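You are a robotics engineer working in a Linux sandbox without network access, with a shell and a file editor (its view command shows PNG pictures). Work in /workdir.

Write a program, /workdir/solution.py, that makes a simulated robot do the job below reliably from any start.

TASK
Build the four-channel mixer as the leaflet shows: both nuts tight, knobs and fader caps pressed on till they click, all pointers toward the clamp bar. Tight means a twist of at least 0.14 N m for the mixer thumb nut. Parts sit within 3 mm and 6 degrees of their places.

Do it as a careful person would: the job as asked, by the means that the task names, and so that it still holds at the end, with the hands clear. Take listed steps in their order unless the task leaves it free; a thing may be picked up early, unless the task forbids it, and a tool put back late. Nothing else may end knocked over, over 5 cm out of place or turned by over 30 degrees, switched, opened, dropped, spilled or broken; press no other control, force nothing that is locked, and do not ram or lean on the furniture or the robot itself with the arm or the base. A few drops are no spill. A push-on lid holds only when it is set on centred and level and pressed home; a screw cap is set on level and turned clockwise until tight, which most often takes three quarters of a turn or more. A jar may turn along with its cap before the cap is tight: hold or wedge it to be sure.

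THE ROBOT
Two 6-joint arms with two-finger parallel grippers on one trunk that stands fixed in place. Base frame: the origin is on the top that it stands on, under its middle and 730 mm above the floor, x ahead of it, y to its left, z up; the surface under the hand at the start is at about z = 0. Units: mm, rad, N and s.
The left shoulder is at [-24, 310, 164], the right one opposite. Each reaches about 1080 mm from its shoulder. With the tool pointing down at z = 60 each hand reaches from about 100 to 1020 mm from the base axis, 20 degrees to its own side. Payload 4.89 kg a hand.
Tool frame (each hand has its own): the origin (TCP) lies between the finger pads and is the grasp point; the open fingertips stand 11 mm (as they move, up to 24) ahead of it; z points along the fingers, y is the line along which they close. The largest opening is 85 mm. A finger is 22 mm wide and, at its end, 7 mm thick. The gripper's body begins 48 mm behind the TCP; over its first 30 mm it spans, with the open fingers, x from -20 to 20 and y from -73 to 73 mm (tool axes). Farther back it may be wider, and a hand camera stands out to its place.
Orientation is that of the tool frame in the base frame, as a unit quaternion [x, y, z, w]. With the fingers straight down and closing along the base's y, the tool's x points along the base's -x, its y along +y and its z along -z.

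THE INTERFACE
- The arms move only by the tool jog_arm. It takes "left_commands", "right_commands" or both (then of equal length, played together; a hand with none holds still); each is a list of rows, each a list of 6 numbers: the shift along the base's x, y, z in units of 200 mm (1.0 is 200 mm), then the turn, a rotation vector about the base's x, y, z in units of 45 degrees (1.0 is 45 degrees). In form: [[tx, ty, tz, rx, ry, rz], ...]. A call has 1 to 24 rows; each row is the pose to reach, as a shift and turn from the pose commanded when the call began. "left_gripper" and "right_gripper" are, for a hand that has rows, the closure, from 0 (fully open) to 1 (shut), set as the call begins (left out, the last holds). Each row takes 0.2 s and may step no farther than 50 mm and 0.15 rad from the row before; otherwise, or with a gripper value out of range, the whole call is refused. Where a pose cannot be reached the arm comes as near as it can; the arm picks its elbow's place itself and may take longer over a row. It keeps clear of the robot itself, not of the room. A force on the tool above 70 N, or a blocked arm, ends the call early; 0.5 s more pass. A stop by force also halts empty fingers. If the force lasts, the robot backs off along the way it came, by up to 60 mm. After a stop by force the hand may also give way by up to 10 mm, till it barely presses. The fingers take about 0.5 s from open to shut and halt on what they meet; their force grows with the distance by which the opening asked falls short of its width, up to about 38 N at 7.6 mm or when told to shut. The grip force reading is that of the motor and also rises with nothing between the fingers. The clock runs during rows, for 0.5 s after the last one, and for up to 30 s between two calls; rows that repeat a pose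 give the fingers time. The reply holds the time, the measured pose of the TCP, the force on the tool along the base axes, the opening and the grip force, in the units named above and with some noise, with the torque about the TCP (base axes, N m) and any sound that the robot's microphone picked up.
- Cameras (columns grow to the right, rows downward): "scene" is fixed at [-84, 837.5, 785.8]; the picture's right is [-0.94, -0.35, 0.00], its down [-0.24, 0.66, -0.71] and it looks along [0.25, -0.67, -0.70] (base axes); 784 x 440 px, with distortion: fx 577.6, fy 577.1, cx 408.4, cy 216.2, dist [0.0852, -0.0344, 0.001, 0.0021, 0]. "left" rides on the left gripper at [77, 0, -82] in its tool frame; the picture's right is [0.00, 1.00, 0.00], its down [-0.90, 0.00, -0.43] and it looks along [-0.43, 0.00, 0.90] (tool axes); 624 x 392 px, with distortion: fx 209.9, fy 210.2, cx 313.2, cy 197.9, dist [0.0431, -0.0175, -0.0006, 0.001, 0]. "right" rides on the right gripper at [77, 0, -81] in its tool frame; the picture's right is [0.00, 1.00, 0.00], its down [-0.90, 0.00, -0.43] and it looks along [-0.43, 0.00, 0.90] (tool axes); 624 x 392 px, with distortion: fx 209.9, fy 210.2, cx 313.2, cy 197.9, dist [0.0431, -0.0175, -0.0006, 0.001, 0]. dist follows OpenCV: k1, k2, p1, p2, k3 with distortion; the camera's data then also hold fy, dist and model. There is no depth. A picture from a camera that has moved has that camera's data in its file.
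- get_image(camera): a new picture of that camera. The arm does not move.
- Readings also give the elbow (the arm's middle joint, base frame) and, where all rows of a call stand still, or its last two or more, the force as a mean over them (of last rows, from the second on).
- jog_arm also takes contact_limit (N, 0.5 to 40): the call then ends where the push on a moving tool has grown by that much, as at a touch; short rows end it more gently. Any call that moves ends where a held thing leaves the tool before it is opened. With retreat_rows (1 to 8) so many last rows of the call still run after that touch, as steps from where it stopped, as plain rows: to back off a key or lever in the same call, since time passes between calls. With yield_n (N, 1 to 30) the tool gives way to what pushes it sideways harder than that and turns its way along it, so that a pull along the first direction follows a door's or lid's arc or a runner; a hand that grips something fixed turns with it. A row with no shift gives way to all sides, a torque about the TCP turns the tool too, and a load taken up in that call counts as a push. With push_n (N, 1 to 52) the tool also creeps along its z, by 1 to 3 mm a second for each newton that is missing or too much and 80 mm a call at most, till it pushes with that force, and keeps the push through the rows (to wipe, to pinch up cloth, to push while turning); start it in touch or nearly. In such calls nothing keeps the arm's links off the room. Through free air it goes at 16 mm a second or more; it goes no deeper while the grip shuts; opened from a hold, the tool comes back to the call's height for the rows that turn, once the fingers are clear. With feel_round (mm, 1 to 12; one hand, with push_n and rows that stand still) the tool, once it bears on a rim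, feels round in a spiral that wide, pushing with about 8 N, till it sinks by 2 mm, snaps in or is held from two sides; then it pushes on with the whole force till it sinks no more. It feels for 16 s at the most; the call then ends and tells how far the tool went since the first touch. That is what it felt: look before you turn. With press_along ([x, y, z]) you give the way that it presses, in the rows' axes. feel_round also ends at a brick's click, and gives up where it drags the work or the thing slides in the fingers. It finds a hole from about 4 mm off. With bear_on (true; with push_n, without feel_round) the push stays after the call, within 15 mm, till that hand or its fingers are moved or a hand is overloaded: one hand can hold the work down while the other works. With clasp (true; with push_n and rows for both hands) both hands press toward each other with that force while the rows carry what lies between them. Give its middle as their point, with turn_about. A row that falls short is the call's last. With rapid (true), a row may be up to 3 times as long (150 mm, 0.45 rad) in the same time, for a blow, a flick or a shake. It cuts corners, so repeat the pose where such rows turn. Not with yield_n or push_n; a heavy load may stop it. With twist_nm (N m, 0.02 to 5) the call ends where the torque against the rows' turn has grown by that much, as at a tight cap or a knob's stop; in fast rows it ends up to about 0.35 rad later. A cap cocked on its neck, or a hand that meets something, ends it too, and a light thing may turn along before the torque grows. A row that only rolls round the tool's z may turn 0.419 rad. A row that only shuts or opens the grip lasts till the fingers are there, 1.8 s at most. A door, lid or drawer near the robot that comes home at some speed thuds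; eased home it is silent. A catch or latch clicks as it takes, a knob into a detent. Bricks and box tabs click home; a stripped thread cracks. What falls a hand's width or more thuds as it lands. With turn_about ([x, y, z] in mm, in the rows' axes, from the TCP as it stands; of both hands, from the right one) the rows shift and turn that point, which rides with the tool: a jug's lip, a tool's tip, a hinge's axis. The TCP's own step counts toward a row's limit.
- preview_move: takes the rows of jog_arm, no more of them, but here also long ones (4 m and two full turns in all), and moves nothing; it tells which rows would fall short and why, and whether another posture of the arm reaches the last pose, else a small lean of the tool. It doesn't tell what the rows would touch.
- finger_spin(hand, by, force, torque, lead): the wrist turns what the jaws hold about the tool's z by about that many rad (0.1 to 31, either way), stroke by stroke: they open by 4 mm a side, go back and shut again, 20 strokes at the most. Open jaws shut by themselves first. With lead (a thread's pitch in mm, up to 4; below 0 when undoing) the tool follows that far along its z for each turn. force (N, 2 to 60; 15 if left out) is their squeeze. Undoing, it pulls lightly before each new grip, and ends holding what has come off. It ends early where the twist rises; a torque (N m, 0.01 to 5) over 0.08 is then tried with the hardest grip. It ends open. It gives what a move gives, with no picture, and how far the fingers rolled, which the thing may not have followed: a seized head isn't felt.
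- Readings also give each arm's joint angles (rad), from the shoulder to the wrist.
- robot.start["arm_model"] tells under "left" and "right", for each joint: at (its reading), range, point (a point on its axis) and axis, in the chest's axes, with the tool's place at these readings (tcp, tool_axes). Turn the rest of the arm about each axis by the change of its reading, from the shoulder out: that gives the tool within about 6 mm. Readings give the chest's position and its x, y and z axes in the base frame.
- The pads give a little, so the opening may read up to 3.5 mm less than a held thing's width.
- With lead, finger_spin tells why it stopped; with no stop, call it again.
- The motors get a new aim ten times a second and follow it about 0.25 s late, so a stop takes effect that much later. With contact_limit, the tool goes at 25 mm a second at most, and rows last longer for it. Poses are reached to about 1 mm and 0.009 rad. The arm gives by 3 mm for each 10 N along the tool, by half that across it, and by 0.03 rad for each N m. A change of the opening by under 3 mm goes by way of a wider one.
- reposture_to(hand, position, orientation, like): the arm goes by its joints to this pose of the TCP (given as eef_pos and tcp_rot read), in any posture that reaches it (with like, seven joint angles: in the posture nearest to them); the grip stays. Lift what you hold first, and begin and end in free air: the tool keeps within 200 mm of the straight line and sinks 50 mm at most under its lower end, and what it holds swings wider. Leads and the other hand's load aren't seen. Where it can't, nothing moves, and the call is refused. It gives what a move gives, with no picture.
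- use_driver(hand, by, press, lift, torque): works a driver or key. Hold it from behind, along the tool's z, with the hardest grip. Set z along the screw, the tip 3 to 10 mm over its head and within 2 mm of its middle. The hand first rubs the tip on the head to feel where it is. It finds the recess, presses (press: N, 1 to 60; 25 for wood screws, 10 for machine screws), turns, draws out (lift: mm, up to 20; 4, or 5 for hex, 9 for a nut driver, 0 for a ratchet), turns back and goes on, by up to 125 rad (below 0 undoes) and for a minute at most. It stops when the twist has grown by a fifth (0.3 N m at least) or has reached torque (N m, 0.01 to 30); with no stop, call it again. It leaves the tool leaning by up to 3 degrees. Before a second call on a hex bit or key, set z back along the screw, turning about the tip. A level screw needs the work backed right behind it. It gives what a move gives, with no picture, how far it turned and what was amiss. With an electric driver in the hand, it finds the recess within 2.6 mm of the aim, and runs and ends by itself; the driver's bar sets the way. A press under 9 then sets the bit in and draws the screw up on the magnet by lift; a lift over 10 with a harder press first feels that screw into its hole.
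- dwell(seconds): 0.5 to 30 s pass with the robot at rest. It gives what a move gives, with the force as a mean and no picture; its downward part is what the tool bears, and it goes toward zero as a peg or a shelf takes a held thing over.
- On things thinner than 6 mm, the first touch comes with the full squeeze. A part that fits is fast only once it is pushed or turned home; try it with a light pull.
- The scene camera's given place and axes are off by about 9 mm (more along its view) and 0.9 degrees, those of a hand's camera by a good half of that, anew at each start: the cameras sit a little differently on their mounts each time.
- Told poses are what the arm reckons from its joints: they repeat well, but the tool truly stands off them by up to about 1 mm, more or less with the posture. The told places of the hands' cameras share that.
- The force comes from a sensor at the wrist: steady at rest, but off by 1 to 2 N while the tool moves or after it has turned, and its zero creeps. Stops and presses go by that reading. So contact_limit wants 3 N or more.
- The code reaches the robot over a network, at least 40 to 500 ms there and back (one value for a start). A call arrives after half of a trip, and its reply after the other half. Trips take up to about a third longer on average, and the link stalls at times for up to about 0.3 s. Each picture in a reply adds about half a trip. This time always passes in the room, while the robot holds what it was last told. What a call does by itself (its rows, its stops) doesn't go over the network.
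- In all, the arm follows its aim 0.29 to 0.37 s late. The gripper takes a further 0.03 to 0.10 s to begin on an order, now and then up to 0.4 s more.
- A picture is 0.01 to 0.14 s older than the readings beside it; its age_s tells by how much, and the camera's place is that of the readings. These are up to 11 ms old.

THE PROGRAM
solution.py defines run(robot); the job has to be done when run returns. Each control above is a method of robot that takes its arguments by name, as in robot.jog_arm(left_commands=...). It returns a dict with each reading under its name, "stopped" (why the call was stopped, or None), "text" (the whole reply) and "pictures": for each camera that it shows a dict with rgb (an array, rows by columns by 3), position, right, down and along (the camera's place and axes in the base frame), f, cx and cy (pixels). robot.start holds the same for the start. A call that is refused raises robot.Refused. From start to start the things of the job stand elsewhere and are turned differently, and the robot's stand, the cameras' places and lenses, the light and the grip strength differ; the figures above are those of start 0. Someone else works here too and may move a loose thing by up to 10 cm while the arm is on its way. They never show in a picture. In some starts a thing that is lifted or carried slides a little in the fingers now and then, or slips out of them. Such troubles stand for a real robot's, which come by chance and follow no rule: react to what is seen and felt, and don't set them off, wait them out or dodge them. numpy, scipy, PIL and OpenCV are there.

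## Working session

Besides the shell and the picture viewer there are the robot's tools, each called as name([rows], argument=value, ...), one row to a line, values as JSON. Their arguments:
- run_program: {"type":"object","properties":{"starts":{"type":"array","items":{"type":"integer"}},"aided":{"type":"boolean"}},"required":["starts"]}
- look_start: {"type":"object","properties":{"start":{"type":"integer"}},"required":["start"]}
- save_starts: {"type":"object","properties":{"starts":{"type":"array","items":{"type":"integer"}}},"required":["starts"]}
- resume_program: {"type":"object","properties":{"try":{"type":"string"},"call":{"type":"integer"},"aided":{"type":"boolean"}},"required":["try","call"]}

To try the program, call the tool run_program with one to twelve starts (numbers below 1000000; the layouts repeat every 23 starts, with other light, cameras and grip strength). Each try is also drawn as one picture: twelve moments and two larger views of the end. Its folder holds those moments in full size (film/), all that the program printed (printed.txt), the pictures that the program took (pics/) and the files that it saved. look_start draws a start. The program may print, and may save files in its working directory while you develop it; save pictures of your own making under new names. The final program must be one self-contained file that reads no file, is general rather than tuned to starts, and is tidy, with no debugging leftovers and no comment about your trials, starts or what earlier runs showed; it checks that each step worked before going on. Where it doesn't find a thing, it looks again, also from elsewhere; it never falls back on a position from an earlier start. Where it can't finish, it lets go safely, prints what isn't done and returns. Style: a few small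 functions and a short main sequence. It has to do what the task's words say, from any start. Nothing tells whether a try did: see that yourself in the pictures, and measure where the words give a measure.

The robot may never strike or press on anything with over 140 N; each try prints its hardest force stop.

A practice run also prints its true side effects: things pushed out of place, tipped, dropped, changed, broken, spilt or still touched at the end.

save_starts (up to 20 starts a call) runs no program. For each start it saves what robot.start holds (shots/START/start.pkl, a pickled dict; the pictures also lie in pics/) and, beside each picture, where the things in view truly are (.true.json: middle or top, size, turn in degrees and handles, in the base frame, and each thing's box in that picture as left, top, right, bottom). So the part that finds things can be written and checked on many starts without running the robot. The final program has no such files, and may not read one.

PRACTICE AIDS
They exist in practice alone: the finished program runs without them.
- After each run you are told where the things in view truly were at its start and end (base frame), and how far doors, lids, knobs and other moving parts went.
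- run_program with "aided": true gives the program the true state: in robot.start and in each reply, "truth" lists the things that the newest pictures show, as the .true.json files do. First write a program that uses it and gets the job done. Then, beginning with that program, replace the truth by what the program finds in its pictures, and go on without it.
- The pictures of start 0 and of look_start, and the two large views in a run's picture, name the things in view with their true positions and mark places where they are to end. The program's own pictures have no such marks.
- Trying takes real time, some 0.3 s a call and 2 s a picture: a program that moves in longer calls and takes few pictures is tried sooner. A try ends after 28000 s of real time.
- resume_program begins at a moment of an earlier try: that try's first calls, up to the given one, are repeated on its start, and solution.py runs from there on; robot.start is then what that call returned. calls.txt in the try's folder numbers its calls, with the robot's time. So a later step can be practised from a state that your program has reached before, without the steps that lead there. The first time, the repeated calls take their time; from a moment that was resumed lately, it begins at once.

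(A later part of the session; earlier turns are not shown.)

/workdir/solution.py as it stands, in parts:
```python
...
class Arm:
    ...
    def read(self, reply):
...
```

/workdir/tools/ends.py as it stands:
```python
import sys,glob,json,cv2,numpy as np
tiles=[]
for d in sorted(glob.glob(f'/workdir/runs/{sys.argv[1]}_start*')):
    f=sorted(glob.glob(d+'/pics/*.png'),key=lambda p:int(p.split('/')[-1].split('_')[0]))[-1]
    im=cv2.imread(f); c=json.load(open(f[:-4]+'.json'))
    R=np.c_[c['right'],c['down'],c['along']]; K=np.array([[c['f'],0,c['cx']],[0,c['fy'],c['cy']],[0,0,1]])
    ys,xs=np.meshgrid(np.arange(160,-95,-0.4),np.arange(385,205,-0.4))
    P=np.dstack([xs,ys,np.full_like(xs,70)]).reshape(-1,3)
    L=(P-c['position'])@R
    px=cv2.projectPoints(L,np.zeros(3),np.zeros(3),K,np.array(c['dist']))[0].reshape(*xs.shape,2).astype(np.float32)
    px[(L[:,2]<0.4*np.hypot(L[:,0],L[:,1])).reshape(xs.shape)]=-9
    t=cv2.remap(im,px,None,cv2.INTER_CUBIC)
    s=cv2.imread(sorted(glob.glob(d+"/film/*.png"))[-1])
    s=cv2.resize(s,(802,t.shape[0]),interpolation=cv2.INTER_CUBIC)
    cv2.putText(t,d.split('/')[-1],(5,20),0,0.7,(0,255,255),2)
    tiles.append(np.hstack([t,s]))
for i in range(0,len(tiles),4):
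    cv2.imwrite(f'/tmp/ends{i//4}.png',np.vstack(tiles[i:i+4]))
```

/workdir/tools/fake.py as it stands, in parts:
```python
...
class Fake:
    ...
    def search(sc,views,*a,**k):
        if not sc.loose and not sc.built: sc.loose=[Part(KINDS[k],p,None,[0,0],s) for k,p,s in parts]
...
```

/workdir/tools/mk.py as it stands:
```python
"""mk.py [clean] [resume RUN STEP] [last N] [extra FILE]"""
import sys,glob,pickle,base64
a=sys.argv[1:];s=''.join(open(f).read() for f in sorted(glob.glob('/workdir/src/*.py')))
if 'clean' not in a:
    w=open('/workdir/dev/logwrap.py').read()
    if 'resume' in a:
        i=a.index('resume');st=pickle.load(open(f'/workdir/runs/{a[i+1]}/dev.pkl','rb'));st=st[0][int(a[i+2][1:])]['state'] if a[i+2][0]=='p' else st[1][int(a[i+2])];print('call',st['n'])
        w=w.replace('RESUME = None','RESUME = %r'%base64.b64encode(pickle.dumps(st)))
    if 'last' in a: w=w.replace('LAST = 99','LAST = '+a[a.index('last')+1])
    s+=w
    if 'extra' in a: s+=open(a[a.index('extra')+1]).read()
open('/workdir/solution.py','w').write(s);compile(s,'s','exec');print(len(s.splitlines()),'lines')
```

```bash
cd /workdir && python tools/mk.py clean && python - <<'E'
import ast,re,collections
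s=open('solution.py').read();t=ast.parse(s)
words=collections.Counter(re.findall(r'\w+',s))
names=set()
for n in ast.walk(t):
    if isinstance(n,(ast.FunctionDef,ast.ClassDef)): names.add(n.name)
    elif isinstance(n,ast.alias): names.add(n.asname or n.name)
    elif isinstance(n,ast.Name) and isinstance(n.ctx,ast.Store): names.add(n.id)
    elif isinstance(n,ast.Attribute) and isinstance(n.ctx,ast.Store): names.add(n.attr)
print('used once:',[n for n in names if words[n]<2])
print('longest',sorted(((n.end_lineno-n.lineno+1,n.name) for n in ast.walk(t) if isinstance(n,ast.FunctionDef)))[-6:])
print([l for l in s.splitlines() if re.search(r'truth|open\(|pickle|trial|print\(',l)], max(map(len,s.splitlines())))
E
timeout 200 python tools/fake.py 4 | grep -E "built|sim|Stopped|Error"; cp solution.py dev/sol_035.py; python -c "
for n in (11504,13801,16105,18410,20711,23013,25314,27615,29916,32217,34520,36821,39122): print(n,n%23,end='; ')"
```

```text
1546 lines
used once: []
longest [(21, 'finger_places'), (22, 'do_step'), (23, 'adjust'), (26, 'posture'), (28, 'match'), (30, 'route')]
['        def misses(trial):', '            return np.concatenate([dot(m.found - v.pixels(apply(place(v, trial), m.points)), m.across) for v, m, place in pairs])', '            print(f"The {self.load.name} has slipped out of the {self.side} hand.")', '    print(f"Not done: {\', \'.join(undone)}." if undone else "The mixer is built.")', '        print(f"Stopped: {trouble}.")'] 140
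The mixer is built.
   sim 692 calls 334 pics 92 cpu 40
11504 4; 13801 1; 16105 5; 18410 10; 20711 11; 23013 13; 25314 14; 27615 15; 29916 16; 32217 17; 34520 20; 36821 21; 39122 22; 
```

run_program(starts=[11504,13801,16105,18410])

```text
start 11504: the program ran to its end; ended at 967 s after 455 calls; force stops 0; side effects: none; picture: runs/035_start11504/film.png
truly, at the start (base frame, mm): red channel strip middle [219.0, 344.0, 35.0], turned 103.0 degrees; yellow channel strip middle [450.0, -67.0, 26.0], turned 29.0 degrees; green channel strip middle [235.0, 469.0, 31.0], turned 155.0 degrees; blue channel strip middle [293.0, 263.0, 35.0], turned -92.0 degrees; clamp bar middle [217.0, -230.0, 14.0], turned -90.0 degrees; mixer thumb nut middle [88.0, -73.0, 7.0], turned 161.0 degrees; mixer thumb nut middle [462.0, -245.0, 7.0], turned 94.0 degrees; red mixer knob middle [102.0, -119.0, 9.0], turned -172.0 degrees; red mixer knob middle [469.0, -163.0, 9.0], turned 155.0 degrees; yellow mixer knob middle [163.0, 132.0, 9.0], turned 76.0 degrees; yellow mixer knob middle [180.0, -121.0, 9.0], turned -175.0 degrees; green mixer knob middle [264.0, -229.0, 18.0], turned 20.0 degrees; green mixer knob middle [168.0, -17.0, 9.0], turned 21.0 degrees; blue mixer knob middle [386.0, -289.0, 18.0], turned -151.0 degrees; blue mixer knob middle [345.0, -244.0, 18.0], turned -169.0 degrees; fader cap middle [178.0, -52.0, 11.0], turned -74.0 degrees
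truly, at the end (base frame, mm): red channel strip middle [292.0, 88.0, 46.0], turned -93.0 degrees; yellow channel strip middle [289.0, 50.0, 46.0], turned -93.0 degrees; green channel strip middle [287.0, 12.0, 46.0], turned -93.0 degrees; blue channel strip middle [285.0, -26.0, 46.0], turned -93.0 degrees; clamp bar middle [348.0, 27.0, 59.0], turned 87.0 degrees; mixer thumb nut middle [354.0, 123.0, 71.0], turned 116.0 degrees; mixer thumb nut middle [343.0, -68.0, 71.0], turned 70.0 degrees; red mixer knob middle [324.0, 86.0, 63.0], turned -92.0 degrees; red mixer knob middle [291.0, 88.0, 63.0], turned -92.0 degrees; yellow mixer knob middle [321.0, 48.0, 63.0], turned -93.0 degrees; yellow mixer knob middle [288.0, 50.0, 63.0], turned -92.0 degrees; green mixer knob middle [286.0, 12.0, 63.0], turned -93.0 degrees; green mixer knob middle [319.0, 10.0, 63.0], turned -94.0 degrees; blue mixer knob middle [317.0, -28.0, 63.0], turned -94.0 degrees; blue mixer knob middle [284.0, -26.0, 63.0], turned -94.0 degrees; fader cap middle [256.0, 90.0, 62.0], turned -93.0 degrees
The mixer is built.

start 13801: the program ran to its end; ended at 1186 s after 435 calls; force stops 0; side effects: none; picture: runs/035_start13801/film.png
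truly, at the start (base frame, mm): red channel strip middle [293.0, 331.0, 35.0], turned -88.0 degrees; yellow channel strip middle [293.0, 195.0, 35.0], turned -91.0 degrees; green channel strip middle [292.0, 485.0, 26.0], turned 92.0 degrees; blue channel strip middle [293.0, 263.0, 35.0], turned -92.0 degrees; clamp bar middle [176.0, -230.0, 13.0], turned -173.0 degrees; mixer thumb nut middle [457.0, -255.0, 7.0], turned 150.0 degrees; mixer thumb nut middle [477.0, -349.0, 7.0], turned -10.0 degrees; red mixer knob middle [362.0, -460.0, 9.0], turned 43.0 degrees; red mixer knob middle [351.0, -268.0, 18.0], turned -112.0 degrees; yellow mixer knob middle [150.0, -320.0, 9.0], turned 13.0 degrees; yellow mixer knob middle [179.0, 16.0, 9.0], turned 4.0 degrees; green mixer knob middle [448.0, -301.0, 9.0], turned 73.0 degrees; green mixer knob middle [440.0, -76.0, 9.0], turned -148.0 degrees; blue mixer knob middle [385.0, -402.0, 9.0], turned -48.0 degrees; blue mixer knob middle [470.0, -130.0, 9.0], turned -170.0 degrees; fader cap middle [432.0, -207.0, 7.0], turned -101.0 degrees
truly, at the end (base frame, mm): red channel strip middle [293.0, 87.0, 46.0], turned -90.0 degrees; yellow channel strip middle [292.0, 49.0, 46.0], turned -91.0 degrees; green channel strip middle [292.0, 11.0, 46.0], turned -91.0 degrees; blue channel strip middle [291.0, -27.0, 46.0], turned -91.0 degrees; clamp bar middle [352.0, 29.0, 59.0], turned -91.0 degrees; mixer thumb nut middle [351.0, -67.0, 71.0], turned 116.0 degrees; mixer thumb nut middle [353.0, 125.0, 71.0], turned -37.0 degrees; red mixer knob middle [325.0, 87.0, 63.0], turned -90.0 degrees; red mixer knob middle [292.0, 87.0, 63.0], turned -90.0 degrees; yellow mixer knob middle [324.0, 49.0, 63.0], turned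 -90.0 degrees; yellow mixer knob middle [291.0, 49.0, 63.0], turned -92.0 degrees; green mixer knob middle [324.0, 11.0, 63.0], turned -91.0 degrees; green mixer knob middle [291.0, 12.0, 63.0], turned -90.0 degrees; blue mixer knob middle [323.0, -27.0, 63.0], turned -91.0 degrees; blue mixer knob middle [290.0, -27.0, 63.0], turned -91.0 degrees; fader cap middle [256.0, 50.0, 62.0], turned -88.0 degrees
The mixer is built.

start 16105: the program ran to its end; ended at 1087 s after 481 calls; force stops 0; side effects: none; picture: runs/035_start16105/film.png
truly, at the start (base frame, mm): red channel strip middle [258.0, 376.0, 35.0], turned 167.0 degrees; yellow channel strip middle [293.0, 145.0, 35.0], turned -91.0 degrees; green channel strip middle [334.0, 394.0, 34.0], turned 166.0 degrees; blue channel strip middle [293.0, 213.0, 35.0], turned -92.0 degrees; clamp bar middle [138.0, 21.0, 5.0], turned -106.0 degrees; mixer thumb nut middle [340.0, -307.0, 16.0], turned -42.0 degrees; mixer thumb nut middle [277.0, -291.0, 16.0], turned -91.0 degrees; red mixer knob middle [91.0, -211.0, 9.0], turned 57.0 degrees; red mixer knob middle [481.0, 1.0, 9.0], turned 77.0 degrees; yellow mixer knob middle [476.0, -345.0, 9.0], turned 2.0 degrees; yellow mixer knob middle [458.0, -120.0, 9.0], turned -86.0 degrees; green mixer knob middle [406.0, -340.0, 9.0], turned 92.0 degrees; green mixer knob middle [209.0, -357.0, 18.0], turned -106.0 degrees; blue mixer knob middle [235.0, -415.0, 18.0], turned -13.0 degrees; blue mixer knob middle [414.0, -231.0, 8.0], turned -88.0 degrees; fader cap middle [307.0, -503.0, 7.0], turned -106.0 degrees
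truly, at the end (base frame, mm): red channel strip middle [293.0, 41.0, 46.0], turned -90.0 degrees; yellow channel strip middle [293.0, 3.0, 46.0], turned -90.0 degrees; green channel strip middle [292.0, -35.0, 46.0], turned -90.0 degrees; blue channel strip middle [292.0, -73.0, 46.0], turned -90.0 degrees; clamp bar middle [352.0, -16.0, 59.0], turned -90.0 degrees; mixer thumb nut middle [352.0, -112.0, 71.0], turned -68.0 degrees; mixer thumb nut middle [352.0, 80.0, 71.0], turned -119.0 degrees; red mixer knob middle [325.0, 41.0, 63.0], turned -90.0 degrees; red mixer knob middle [292.0, 41.0, 63.0], turned -90.0 degrees; yellow mixer knob middle [292.0, 3.0, 63.0], turned -90.0 degrees; yellow mixer knob middle [325.0, 3.0, 63.0], turned -88.0 degrees; green mixer knob middle [291.0, -35.0, 63.0], turned -91.0 degrees; green mixer knob middle [324.0, -35.0, 63.0], turned -90.0 degrees; blue mixer knob middle [324.0, -73.0, 63.0], turned -90.0 degrees; blue mixer knob middle [291.0, -73.0, 63.0], turned -90.0 degrees; fader cap middle [257.0, 41.0, 62.0], turned -91.0 degrees
The mixer is built.

start 18410: the program ran to its end; ended at 954 s after 506 calls; force stops 0; side effects: none; picture: runs/035_start18410/film.png
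truly, at the start (base frame, mm): red channel strip middle [290.0, 315.0, 35.0], turned 108.0 degrees; yellow channel strip middle [293.0, 195.0, 35.0], turned -91.0 degrees; green channel strip middle [258.0, 488.0, 26.0], turned -153.0 degrees; blue channel strip middle [167.0, 130.0, 29.0], turned -176.0 degrees; clamp bar middle [217.0, -230.0, 14.0], turned -90.0 degrees; mixer thumb nut middle [48.0, -137.0, 7.0], turned 144.0 degrees; mixer thumb nut middle [274.0, -459.0, 7.0], turned 163.0 degrees; red mixer knob middle [344.0, -323.0, 18.0], turned -147.0 degrees; red mixer knob middle [450.0, -302.0, 9.0], turned 97.0 degrees; yellow mixer knob middle [452.0, 18.0, 9.0], turned -97.0 degrees; yellow mixer knob middle [299.0, -401.0, 9.0], turned 124.0 degrees; green mixer knob middle [479.0, -30.0, 9.0], turned -94.0 degrees; green mixer knob middle [414.0, -308.0, 8.0], turned -94.0 degrees; blue mixer knob middle [121.0, -73.0, 9.0], turned 29.0 degrees; blue mixer knob middle [258.0, -362.0, 18.0], turned -159.0 degrees; fader cap middle [91.0, -125.0, 7.0], turned 130.0 degrees
truly, at the end (base frame, mm): red channel strip middle [294.0, 89.0, 46.0], turned -90.0 degrees; yellow channel strip middle [293.0, 51.0, 46.0], turned -90.0 degrees; green channel strip middle [293.0, 14.0, 46.0], turned -90.0 degrees; blue channel strip middle [292.0, -25.0, 46.0], turned -90.0 degrees; clamp bar middle [353.0, 31.0, 59.0], turned -90.0 degrees; mixer thumb nut middle [354.0, 128.0, 71.0], turned 101.0 degrees; mixer thumb nut middle [352.0, -64.0, 71.0], turned 146.0 degrees; red mixer knob middle [293.0, 89.0, 63.0], turned -89.0 degrees; red mixer knob middle [326.0, 89.0, 63.0], turned -91.0 degrees; yellow mixer knob middle [292.0, 51.0, 63.0], turned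 -89.0 degrees; yellow mixer knob middle [325.0, 51.0, 63.0], turned -89.0 degrees; green mixer knob middle [325.0, 14.0, 63.0], turned -90.0 degrees; green mixer knob middle [292.0, 14.0, 63.0], turned -90.0 degrees; blue mixer knob middle [324.0, -25.0, 63.0], turned -91.0 degrees; blue mixer knob middle [291.0, -25.0, 63.0], turned -90.0 degrees; fader cap middle [257.0, 13.0, 62.0], turned 90.0 degrees
The mixer is built.
```

```bash
cd /workdir && sed -i "s/ys,xs=np.meshgrid(np.arange(160,-95,-0.4)/ys,xs=np.meshgrid(c['position'][1]+25+np.arange(160,-95,-0.4)/" tools/ends.py && python tools/ends.py 035
```

```text
(no output)
```

View /tmp/ends0.png

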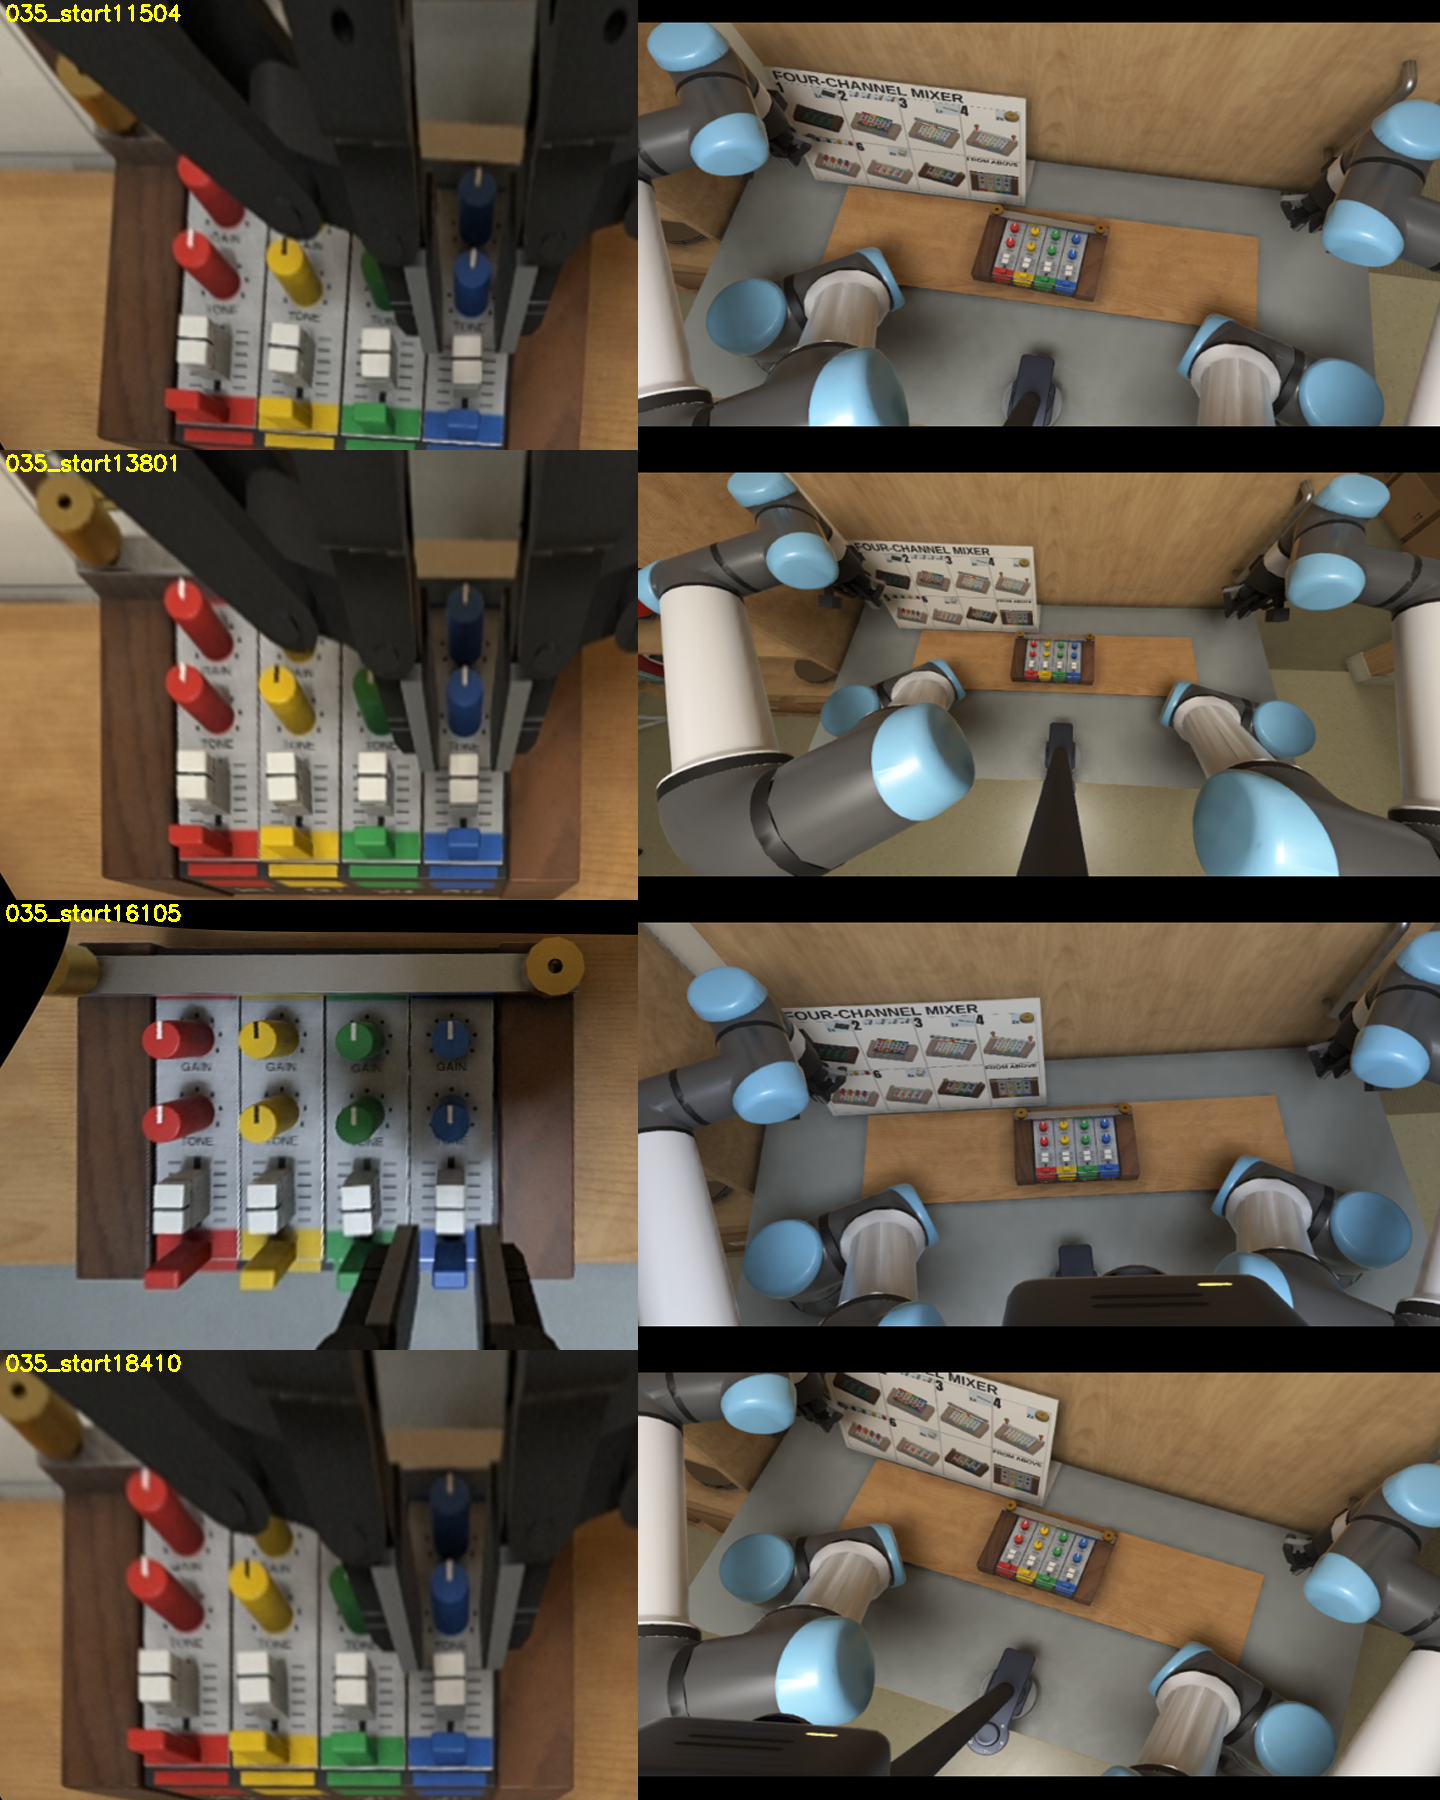

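View /workdir/runs/035_start11504/film.png

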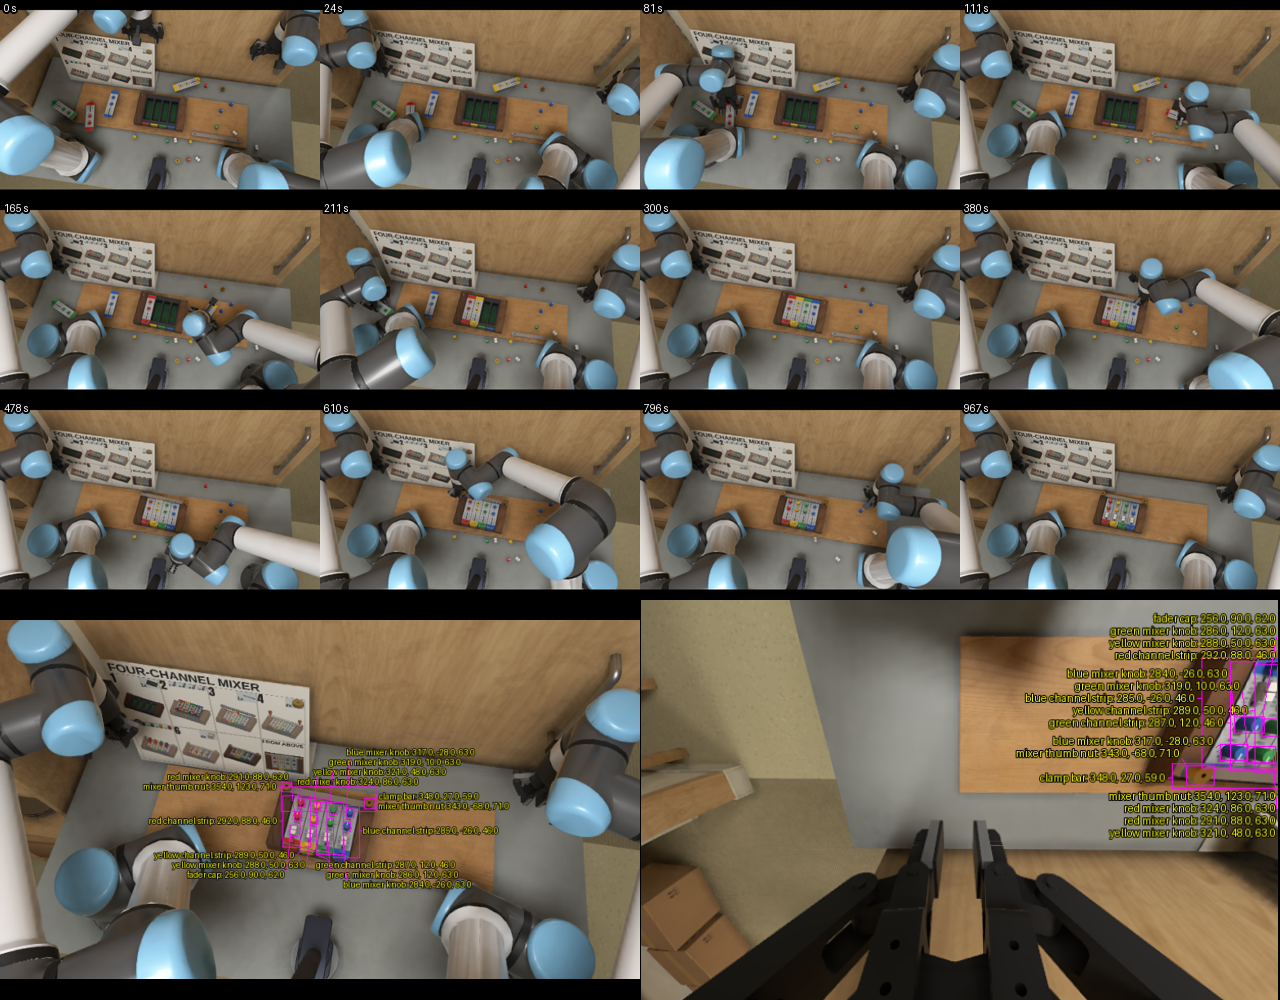

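```bash
cd /workdir; cmp solution.py dev/sol_035.py && echo same; wc -l solution.py; ls; ps aux | head -20
```

```text
same
1546 solution.py
dev
pics
runs
shots
solution.py
src
src_v1
start0
tools
view
USER       PID %CPU %MEM    VSZ   RSS TTY      STAT START   TIME COMMAND
root         1  0.4  0.3  67856 14252 ?        S<Ll Dec22   4:38 /process_api --firecracker-init --addr 0.0.0.0:2024 --max-ws-buffer-size 32768 --block-local-connections --log-vsock-port 5002 --control-vsock-port 5001 --listen-vsock-port 2024 --tcp-readiness-only --auth-required
root         2  0.0  0.0      0     0 ?        S    Dec22   0:00 [kthreadd]
root         3  0.0  0.0      0     0 ?        S    Dec22   0:00 [pool_workqueue_release]
root         4  0.0  0.0      0     0 ?        I<   Dec22   0:00 [kworker/R-rcu_gp]
root         5  0.0  0.0      0     0 ?        I<   Dec22   0:00 [kworker/R-sync_wq]
root         6  0.0  0.0      0     0 ?        I<   Dec22   0:00 [kworker/R-kvfree_rcu_reclaim]
root         7  0.0  0.0      0     0 ?        I<   Dec22   0:00 [kworker/R-slub_flushwq]
root         8  0.0  0.0      0     0 ?        I<   Dec22   0:00 [kworker/R-netns]
root        10  0.0  0.0      0     0 ?        I<   Dec22   0:00 [kworker/0:0H-kblockd]
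root        13  0.0  0.0      0     0 ?        I<   Dec22   0:00 [kworker/R-mm_percpu_wq]
root        14  0.0  0.0      0     0 ?        S    Dec22   0:00 [ksoftirqd/0]
root        15  0.0  0.0      0     0 ?        I    Dec22   0:05 [rcu_preempt]
root        16  0.0  0.0      0     0 ?        S    Dec22   0:00 [rcu_exp_par_gp_kthread_worker/0]
root        17  0.0  0.0      0     0 ?        S    Dec22   0:00 [rcu_exp_gp_kthread_worker]
root        18  0.0  0.0      0     0 ?        S    Dec22   0:00 [migration/0]
root        19  0.0  0.0      0     0 ?        I<   Dec22   0:00 [kworker/R-vmap_drain]
root        20  0.0  0.0      0     0 ?        I<   Dec22   0:00 [kworker/R-vmap_drain_helpers]
root        21  0.0  0.0      0     0 ?        S    Dec22   0:00 [cpuhp/0]
root        22  0.0  0.0      0     0 ?        S    Dec22   0:00 [cpuhp/1]
```

run_program(starts=[20711,23013,25314,27615])

```text
start 20711: the program ran to its end; ended at 1088 s after 482 calls; force stops 0; side effects: none; picture: runs/036_start20711/film.png
truly, at the start (base frame, mm): red channel strip middle [293.0, 331.0, 35.0], turned -88.0 degrees; yellow channel strip middle [293.0, 195.0, 35.0], turned -91.0 degrees; green channel strip middle [347.0, 473.0, 31.0], turned 155.0 degrees; blue channel strip middle [249.0, 276.0, 35.0], turned -90.0 degrees; clamp bar middle [454.0, -147.0, 5.0], turned 87.0 degrees; mixer thumb nut middle [437.0, -304.0, 7.0], turned -165.0 degrees; mixer thumb nut middle [387.0, -255.0, 16.0], turned 112.0 degrees; red mixer knob middle [181.0, -378.0, 9.0], turned -40.0 degrees; red mixer knob middle [146.0, -74.0, 9.0], turned -174.0 degrees; yellow mixer knob middle [439.0, 42.0, 9.0], turned 100.0 degrees; yellow mixer knob middle [142.0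, -229.0, 9.0], turned 172.0 degrees; green mixer knob middle [149.0, -151.0, 9.0], turned 128.0 degrees; green mixer knob middle [441.0, -2.0, 9.0], turned 126.0 degrees; blue mixer knob middle [215.0, -204.0, 18.0], turned 84.0 degrees; blue mixer knob middle [218.0, -338.0, 18.0], turned 72.0 degrees; fader cap middle [171.0, 18.0, 6.0], turned -34.0 degrees
truly, at the end (base frame, mm): red channel strip middle [294.0, 89.0, 46.0], turned -91.0 degrees; yellow channel strip middle [293.0, 51.0, 46.0], turned -91.0 degrees; green channel strip middle [293.0, 13.0, 46.0], turned -91.0 degrees; blue channel strip middle [291.0, -25.0, 46.0], turned -91.0 degrees; clamp bar middle [352.0, 30.0, 59.0], turned 89.0 degrees; mixer thumb nut middle [351.0, -65.0, 71.0], turned 164.0 degrees; mixer thumb nut middle [355.0, 127.0, 71.0], turned 89.0 degrees; red mixer knob middle [326.0, 88.0, 63.0], turned -91.0 degrees; red mixer knob middle [293.0, 89.0, 63.0], turned -92.0 degrees; yellow mixer knob middle [292.0, 51.0, 63.0], turned -89.0 degrees; yellow mixer knob middle [325.0, 50.0, 63.0], turned -91.0 degrees; green mixer knob middle [292.0, 13.0, 63.0], turned -90.0 degrees; green mixer knob middle [325.0, 13.0, 63.0], turned -92.0 degrees; blue mixer knob middle [323.0, -26.0, 63.0], turned -90.0 degrees; blue mixer knob middle [290.0, -25.0, 63.0], turned -91.0 degrees; fader cap middle [255.0, -25.0, 62.0], turned -89.0 degrees
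The mixer is built.

start 23013: the program ran to its end; ended at 954 s after 465 calls; force stops 0; side effects: none; picture: runs/036_start23013/film.png
truly, at the start (base frame, mm): red channel strip middle [293.0, 331.0, 35.0], turned -88.0 degrees; yellow channel strip middle [293.0, 195.0, 35.0], turned -91.0 degrees; green channel strip middle [300.0, 465.0, 31.0], turned 0.0 degrees; blue channel strip middle [293.0, 263.0, 35.0], turned -92.0 degrees; clamp bar middle [217.0, -230.0, 14.0], turned -90.0 degrees; mixer thumb nut middle [105.0, -145.0, 7.0], turned -156.0 degrees; mixer thumb nut middle [449.0, -167.0, 7.0], turned -147.0 degrees; red mixer knob middle [492.0, -356.0, 9.0], turned 92.0 degrees; red mixer knob middle [187.0, -418.0, 9.0], turned 90.0 degrees; yellow mixer knob middle [476.0, -18.0, 9.0], turned 95.0 degrees; yellow mixer knob middle [404.0, -246.0, 9.0], turned -158.0 degrees; green mixer knob middle [353.0, -209.0, 18.0], turned -91.0 degrees; green mixer knob middle [115.0, -14.0, 9.0], turned 10.0 degrees; blue mixer knob middle [209.0, -464.0, 9.0], turned -149.0 degrees; blue mixer knob middle [360.0, -313.0, 18.0], turned -140.0 degrees; fader cap middle [435.0, -412.0, 7.0], turned 132.0 degrees
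truly, at the end (base frame, mm): red channel strip middle [293.0, 91.0, 46.0], turned -91.0 degrees; yellow channel strip middle [292.0, 53.0, 46.0], turned -91.0 degrees; green channel strip middle [291.0, 15.0, 46.0], turned -91.0 degrees; blue channel strip middle [289.0, -23.0, 46.0], turned -91.0 degrees; clamp bar middle [351.0, 33.0, 59.0], turned -92.0 degrees; mixer thumb nut middle [354.0, 128.0, 71.0], turned 168.0 degrees; mixer thumb nut middle [349.0, -64.0, 71.0], turned -170.0 degrees; red mixer knob middle [292.0, 91.0, 63.0], turned -90.0 degrees; red mixer knob middle [325.0, 90.0, 63.0], turned -91.0 degrees; yellow mixer knob middle [291.0, 53.0, 63.0], turned -91.0 degrees; yellow mixer knob middle [324.0, 52.0, 63.0], turned -92.0 degrees; green mixer knob middle [290.0, 15.0, 63.0], turned -91.0 degrees; green mixer knob middle [323.0, 14.0, 63.0], turned -92.0 degrees; blue mixer knob middle [321.0, -24.0, 63.0], turned -91.0 degrees; blue mixer knob middle [288.0, -23.0, 63.0], turned -91.0 degrees; fader cap middle [257.0, 92.0, 62.0], turned 90.0 degrees
The mixer is built.

start 25314: the program ran to its end; ended at 939 s after 465 calls; force stops 0; side effects: none; picture: runs/036_start25314/film.png
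truly, at the start (base frame, mm): red channel strip middle [312.0, 379.0, 26.0], turned 103.0 degrees; yellow channel strip middle [293.0, 95.0, 35.0], turned -91.0 degrees; green channel strip middle [293.0, 299.0, 35.0], turned -89.0 degrees; blue channel strip middle [177.0, 182.0, 33.0], turned -67.0 degrees; clamp bar middle [452.0, -415.0, 10.0], turned 121.0 degrees; mixer thumb nut middle [168.0, -215.0, 7.0], turned -65.0 degrees; mixer thumb nut middle [267.0, -464.0, 16.0], turned -160.0 degrees; red mixer knob middle [359.0, -485.0, 8.0], turned -179.0 degrees; red mixer knob middle [427.0, -147.0, 9.0], turned -116.0 degrees; yellow mixer knob middle [216.0, -551.0, 9.0], turned -157.0 degrees; yellow mixer knob middle [1.0, -174.0, 9.0], turned -42.0 degrees; green mixer knob middle [438.0, -232.0, 9.0], turned 99.0 degrees; green mixer knob middle [275.0, -568.0, 9.0], turned -152.0 degrees; blue mixer knob middle [150.0, -30.0, 9.0], turned -61.0 degrees; blue mixer knob middle [90.0, -81.0, 9.0], turned 59.0 degrees; fader cap middle [130.0, -84.0, 7.0], turned -15.0 degrees
truly, at the end (base frame, mm): red channel strip middle [292.0, -10.0, 46.0], turned -90.0 degrees; yellow channel strip middle [293.0, -48.0, 46.0], turned -89.0 degrees; green channel strip middle [293.0, -87.0, 46.0], turned -90.0 degrees; blue channel strip middle [293.0, -125.0, 46.0], turned -90.0 degrees; clamp bar middle [353.0, -67.0, 59.0], turned 90.0 degrees; mixer thumb nut middle [354.0, -163.0, 71.0], turned -34.0 degrees; mixer thumb nut middle [352.0, 29.0, 71.0], turned 165.0 degrees; red mixer knob middle [291.0, -10.0, 63.0], turned -90.0 degrees; red mixer knob middle [324.0, -10.0, 63.0], turned -89.0 degrees; yellow mixer knob middle [292.0, -48.0, 63.0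], turned -90.0 degrees; yellow mixer knob middle [325.0, -48.0, 63.0], turned -90.0 degrees; green mixer knob middle [292.0, -87.0, 63.0], turned -90.0 degrees; green mixer knob middle [325.0, -87.0, 63.0], turned -89.0 degrees; blue mixer knob middle [325.0, -124.0, 63.0], turned -91.0 degrees; blue mixer knob middle [292.0, -125.0, 63.0], turned -89.0 degrees; fader cap middle [256.0, -11.0, 62.0], turned -91.0 degrees
The mixer is built.

start 27615: the program ran to its end; ended at 1105 s after 486 calls; force stops 0; side effects: none; picture: runs/036_start27615/film.png
truly, at the start (base frame, mm): red channel strip middle [293.0, 331.0, 35.0], turned -88.0 degrees; yellow channel strip middle [293.0, 195.0, 35.0], turned -91.0 degrees; green channel strip middle [264.0, 449.0, 33.0], turned -165.0 degrees; blue channel strip middle [315.0, 259.0, 35.0], turned 87.0 degrees; clamp bar middle [217.0, -230.0, 14.0], turned -90.0 degrees; mixer thumb nut middle [483.0, -81.0, 7.0], turned 167.0 degrees; mixer thumb nut middle [168.0, -288.0, 7.0], turned -74.0 degrees; red mixer knob middle [110.0, -249.0, 9.0], turned 65.0 degrees; red mixer knob middle [269.0, -216.0, 18.0], turned 84.0 degrees; yellow mixer knob middle [101.0, -81.0, 9.0], turned -169.0 degrees; yellow mixer knob middle [424.0, -322.0, 9.0], turned -57.0 degrees; green mixer knob middle [436.0, -222.0, 9.0], turned -26.0 degrees; green mixer knob middle [429.0, 29.0, 9.0], turned 127.0 degrees; blue mixer knob middle [175.0, -33.0, 8.0], turned -103.0 degrees; blue mixer knob middle [335.0, -345.0, 18.0], turned -127.0 degrees; fader cap middle [106.0, 37.0, 7.0], turned -140.0 degrees
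truly, at the end (base frame, mm): red channel strip middle [292.0, 90.0, 46.0], turned -90.0 degrees; yellow channel strip middle [293.0, 52.0, 46.0], turned -90.0 degrees; green channel strip middle [293.0, 14.0, 46.0], turned -90.0 degrees; blue channel strip middle [293.0, -24.0, 46.0], turned -90.0 degrees; clamp bar middle [352.0, 34.0, 59.0], turned -90.0 degrees; mixer thumb nut middle [353.0, -63.0, 71.0], turned 107.0 degrees; mixer thumb nut middle [352.0, 129.0, 71.0], turned -145.0 degrees; red mixer knob middle [291.0, 90.0, 63.0], turned -89.0 degrees; red mixer knob middle [324.0, 90.0, 63.0], turned -89.0 degrees; yellow mixer knob middle [325.0, 52.0, 63.0], turned -89.0 degrees; yellow mixer knob middle [292.0, 52.0, 63.0], turned -89.0 degrees; green mixer knob middle [292.0, 14.0, 63.0], turned -90.0 degrees; green mixer knob middle [325.0, 14.0, 63.0], turned -90.0 degrees; blue mixer knob middle [292.0, -24.0, 63.0], turned -90.0 degrees; blue mixer knob middle [325.0, -24.0, 63.0], turned -91.0 degrees; fader cap middle [257.0, -24.0, 62.0], turned -90.0 degrees
The thumb nut has slipped out of the right hand.
The mixer is built.
```

```bash
cd /workdir; cat tools/ends.py; python tools/ends.py 036; ls /tmp/ends*.png; for d in runs/036_*; do echo $d; cat $d/printed.txt; done
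```

```text
import sys,glob,json,cv2,numpy as np
tiles=[]
for d in sorted(glob.glob(f'/workdir/runs/{sys.argv[1]}_start*')):
    f=sorted(glob.glob(d+'/pics/*.png'),key=lambda p:int(p.split('/')[-1].split('_')[0]))[-1]
    im=cv2.imread(f); c=json.load(open(f[:-4]+'.json'))
    R=np.c_[c['right'],c['down'],c['along']]; K=np.array([[c['f'],0,c['cx']],[0,c['fy'],c['cy']],[0,0,1]])
    ys,xs=np.meshgrid(c['position'][1]+25+np.arange(160,-95,-0.4),np.arange(385,205,-0.4))
    P=np.dstack([xs,ys,np.full_like(xs,70)]).reshape(-1,3)
    L=(P-c['position'])@R
    px=cv2.projectPoints(L,np.zeros(3),np.zeros(3),K,np.array(c['dist']))[0].reshape(*xs.shape,2).astype(np.float32)
    px[(L[:,2]<0.4*np.hypot(L[:,0],L[:,1])).reshape(xs.shape)]=-9
    t=cv2.remap(im,px,None,cv2.INTER_CUBIC)
    s=cv2.imread(sorted(glob.glob(d+"/film/*.png"))[-1])
    s=cv2.resize(s,(802,t.shape[0]),interpolation=cv2.INTER_CUBIC)
    cv2.putText(t,d.split('/')[-1],(5,20),0,0.7,(0,255,255),2)
    tiles.append(np.hstack([t,s]))
for i in range(0,len(tiles),4):
    cv2.imwrite(f'/tmp/ends{i//4}.png',np.vstack(tiles[i:i+4]))
/tmp/ends0.png
runs/036_start20711
The mixer is built.
runs/036_start23013
The mixer is built.
runs/036_start25314
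The mixer is built.
runs/036_start27615
The thumb nut has slipped out of the right hand.
The mixer is built.
```

View /tmp/ends0.png

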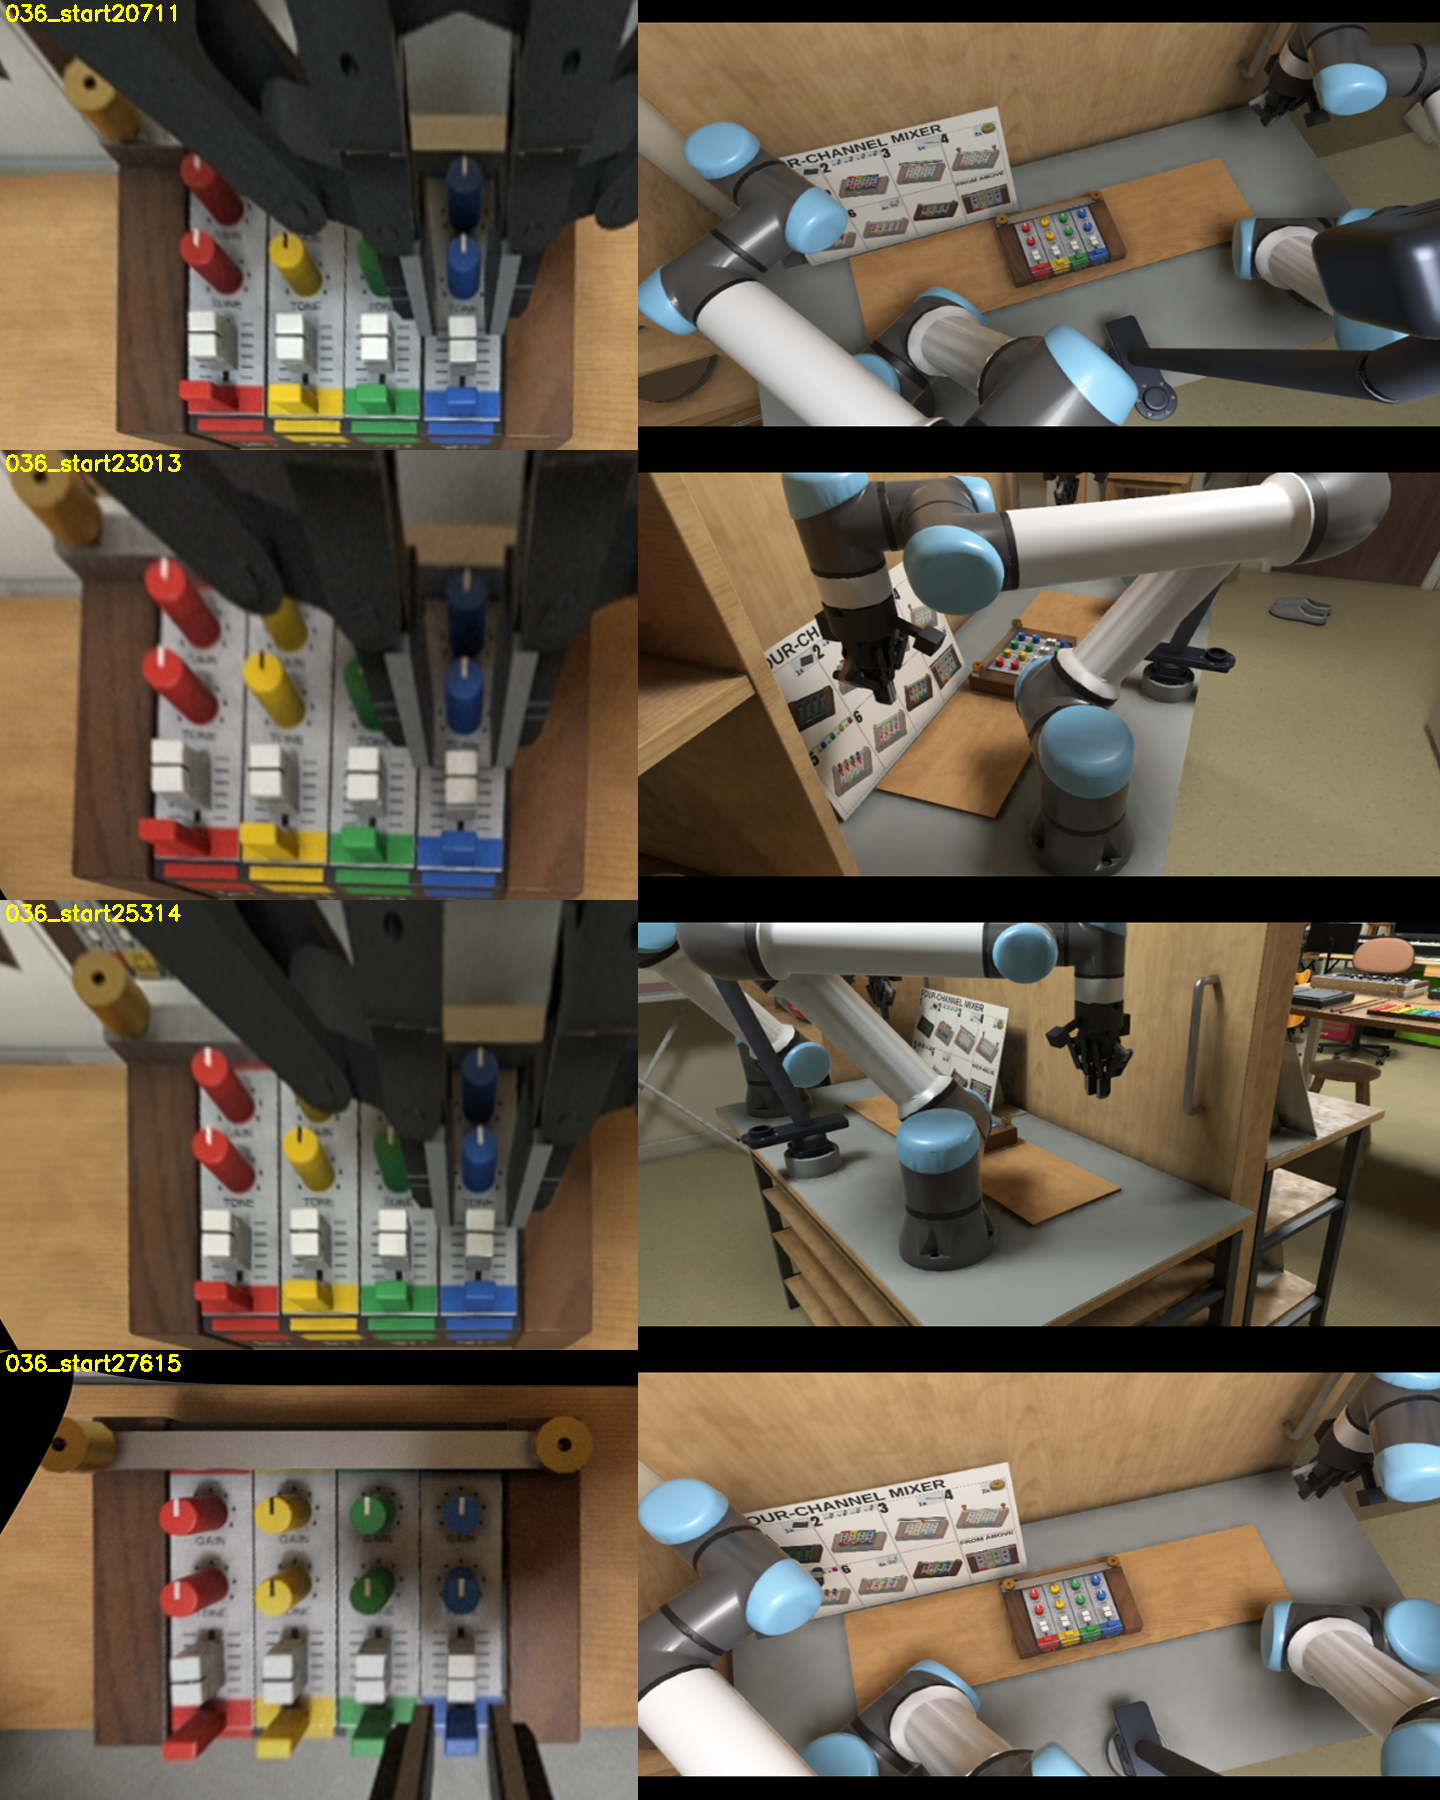

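```bash
cd /workdir; cmp solution.py dev/sol_035.py && echo same
```

```text
same
```

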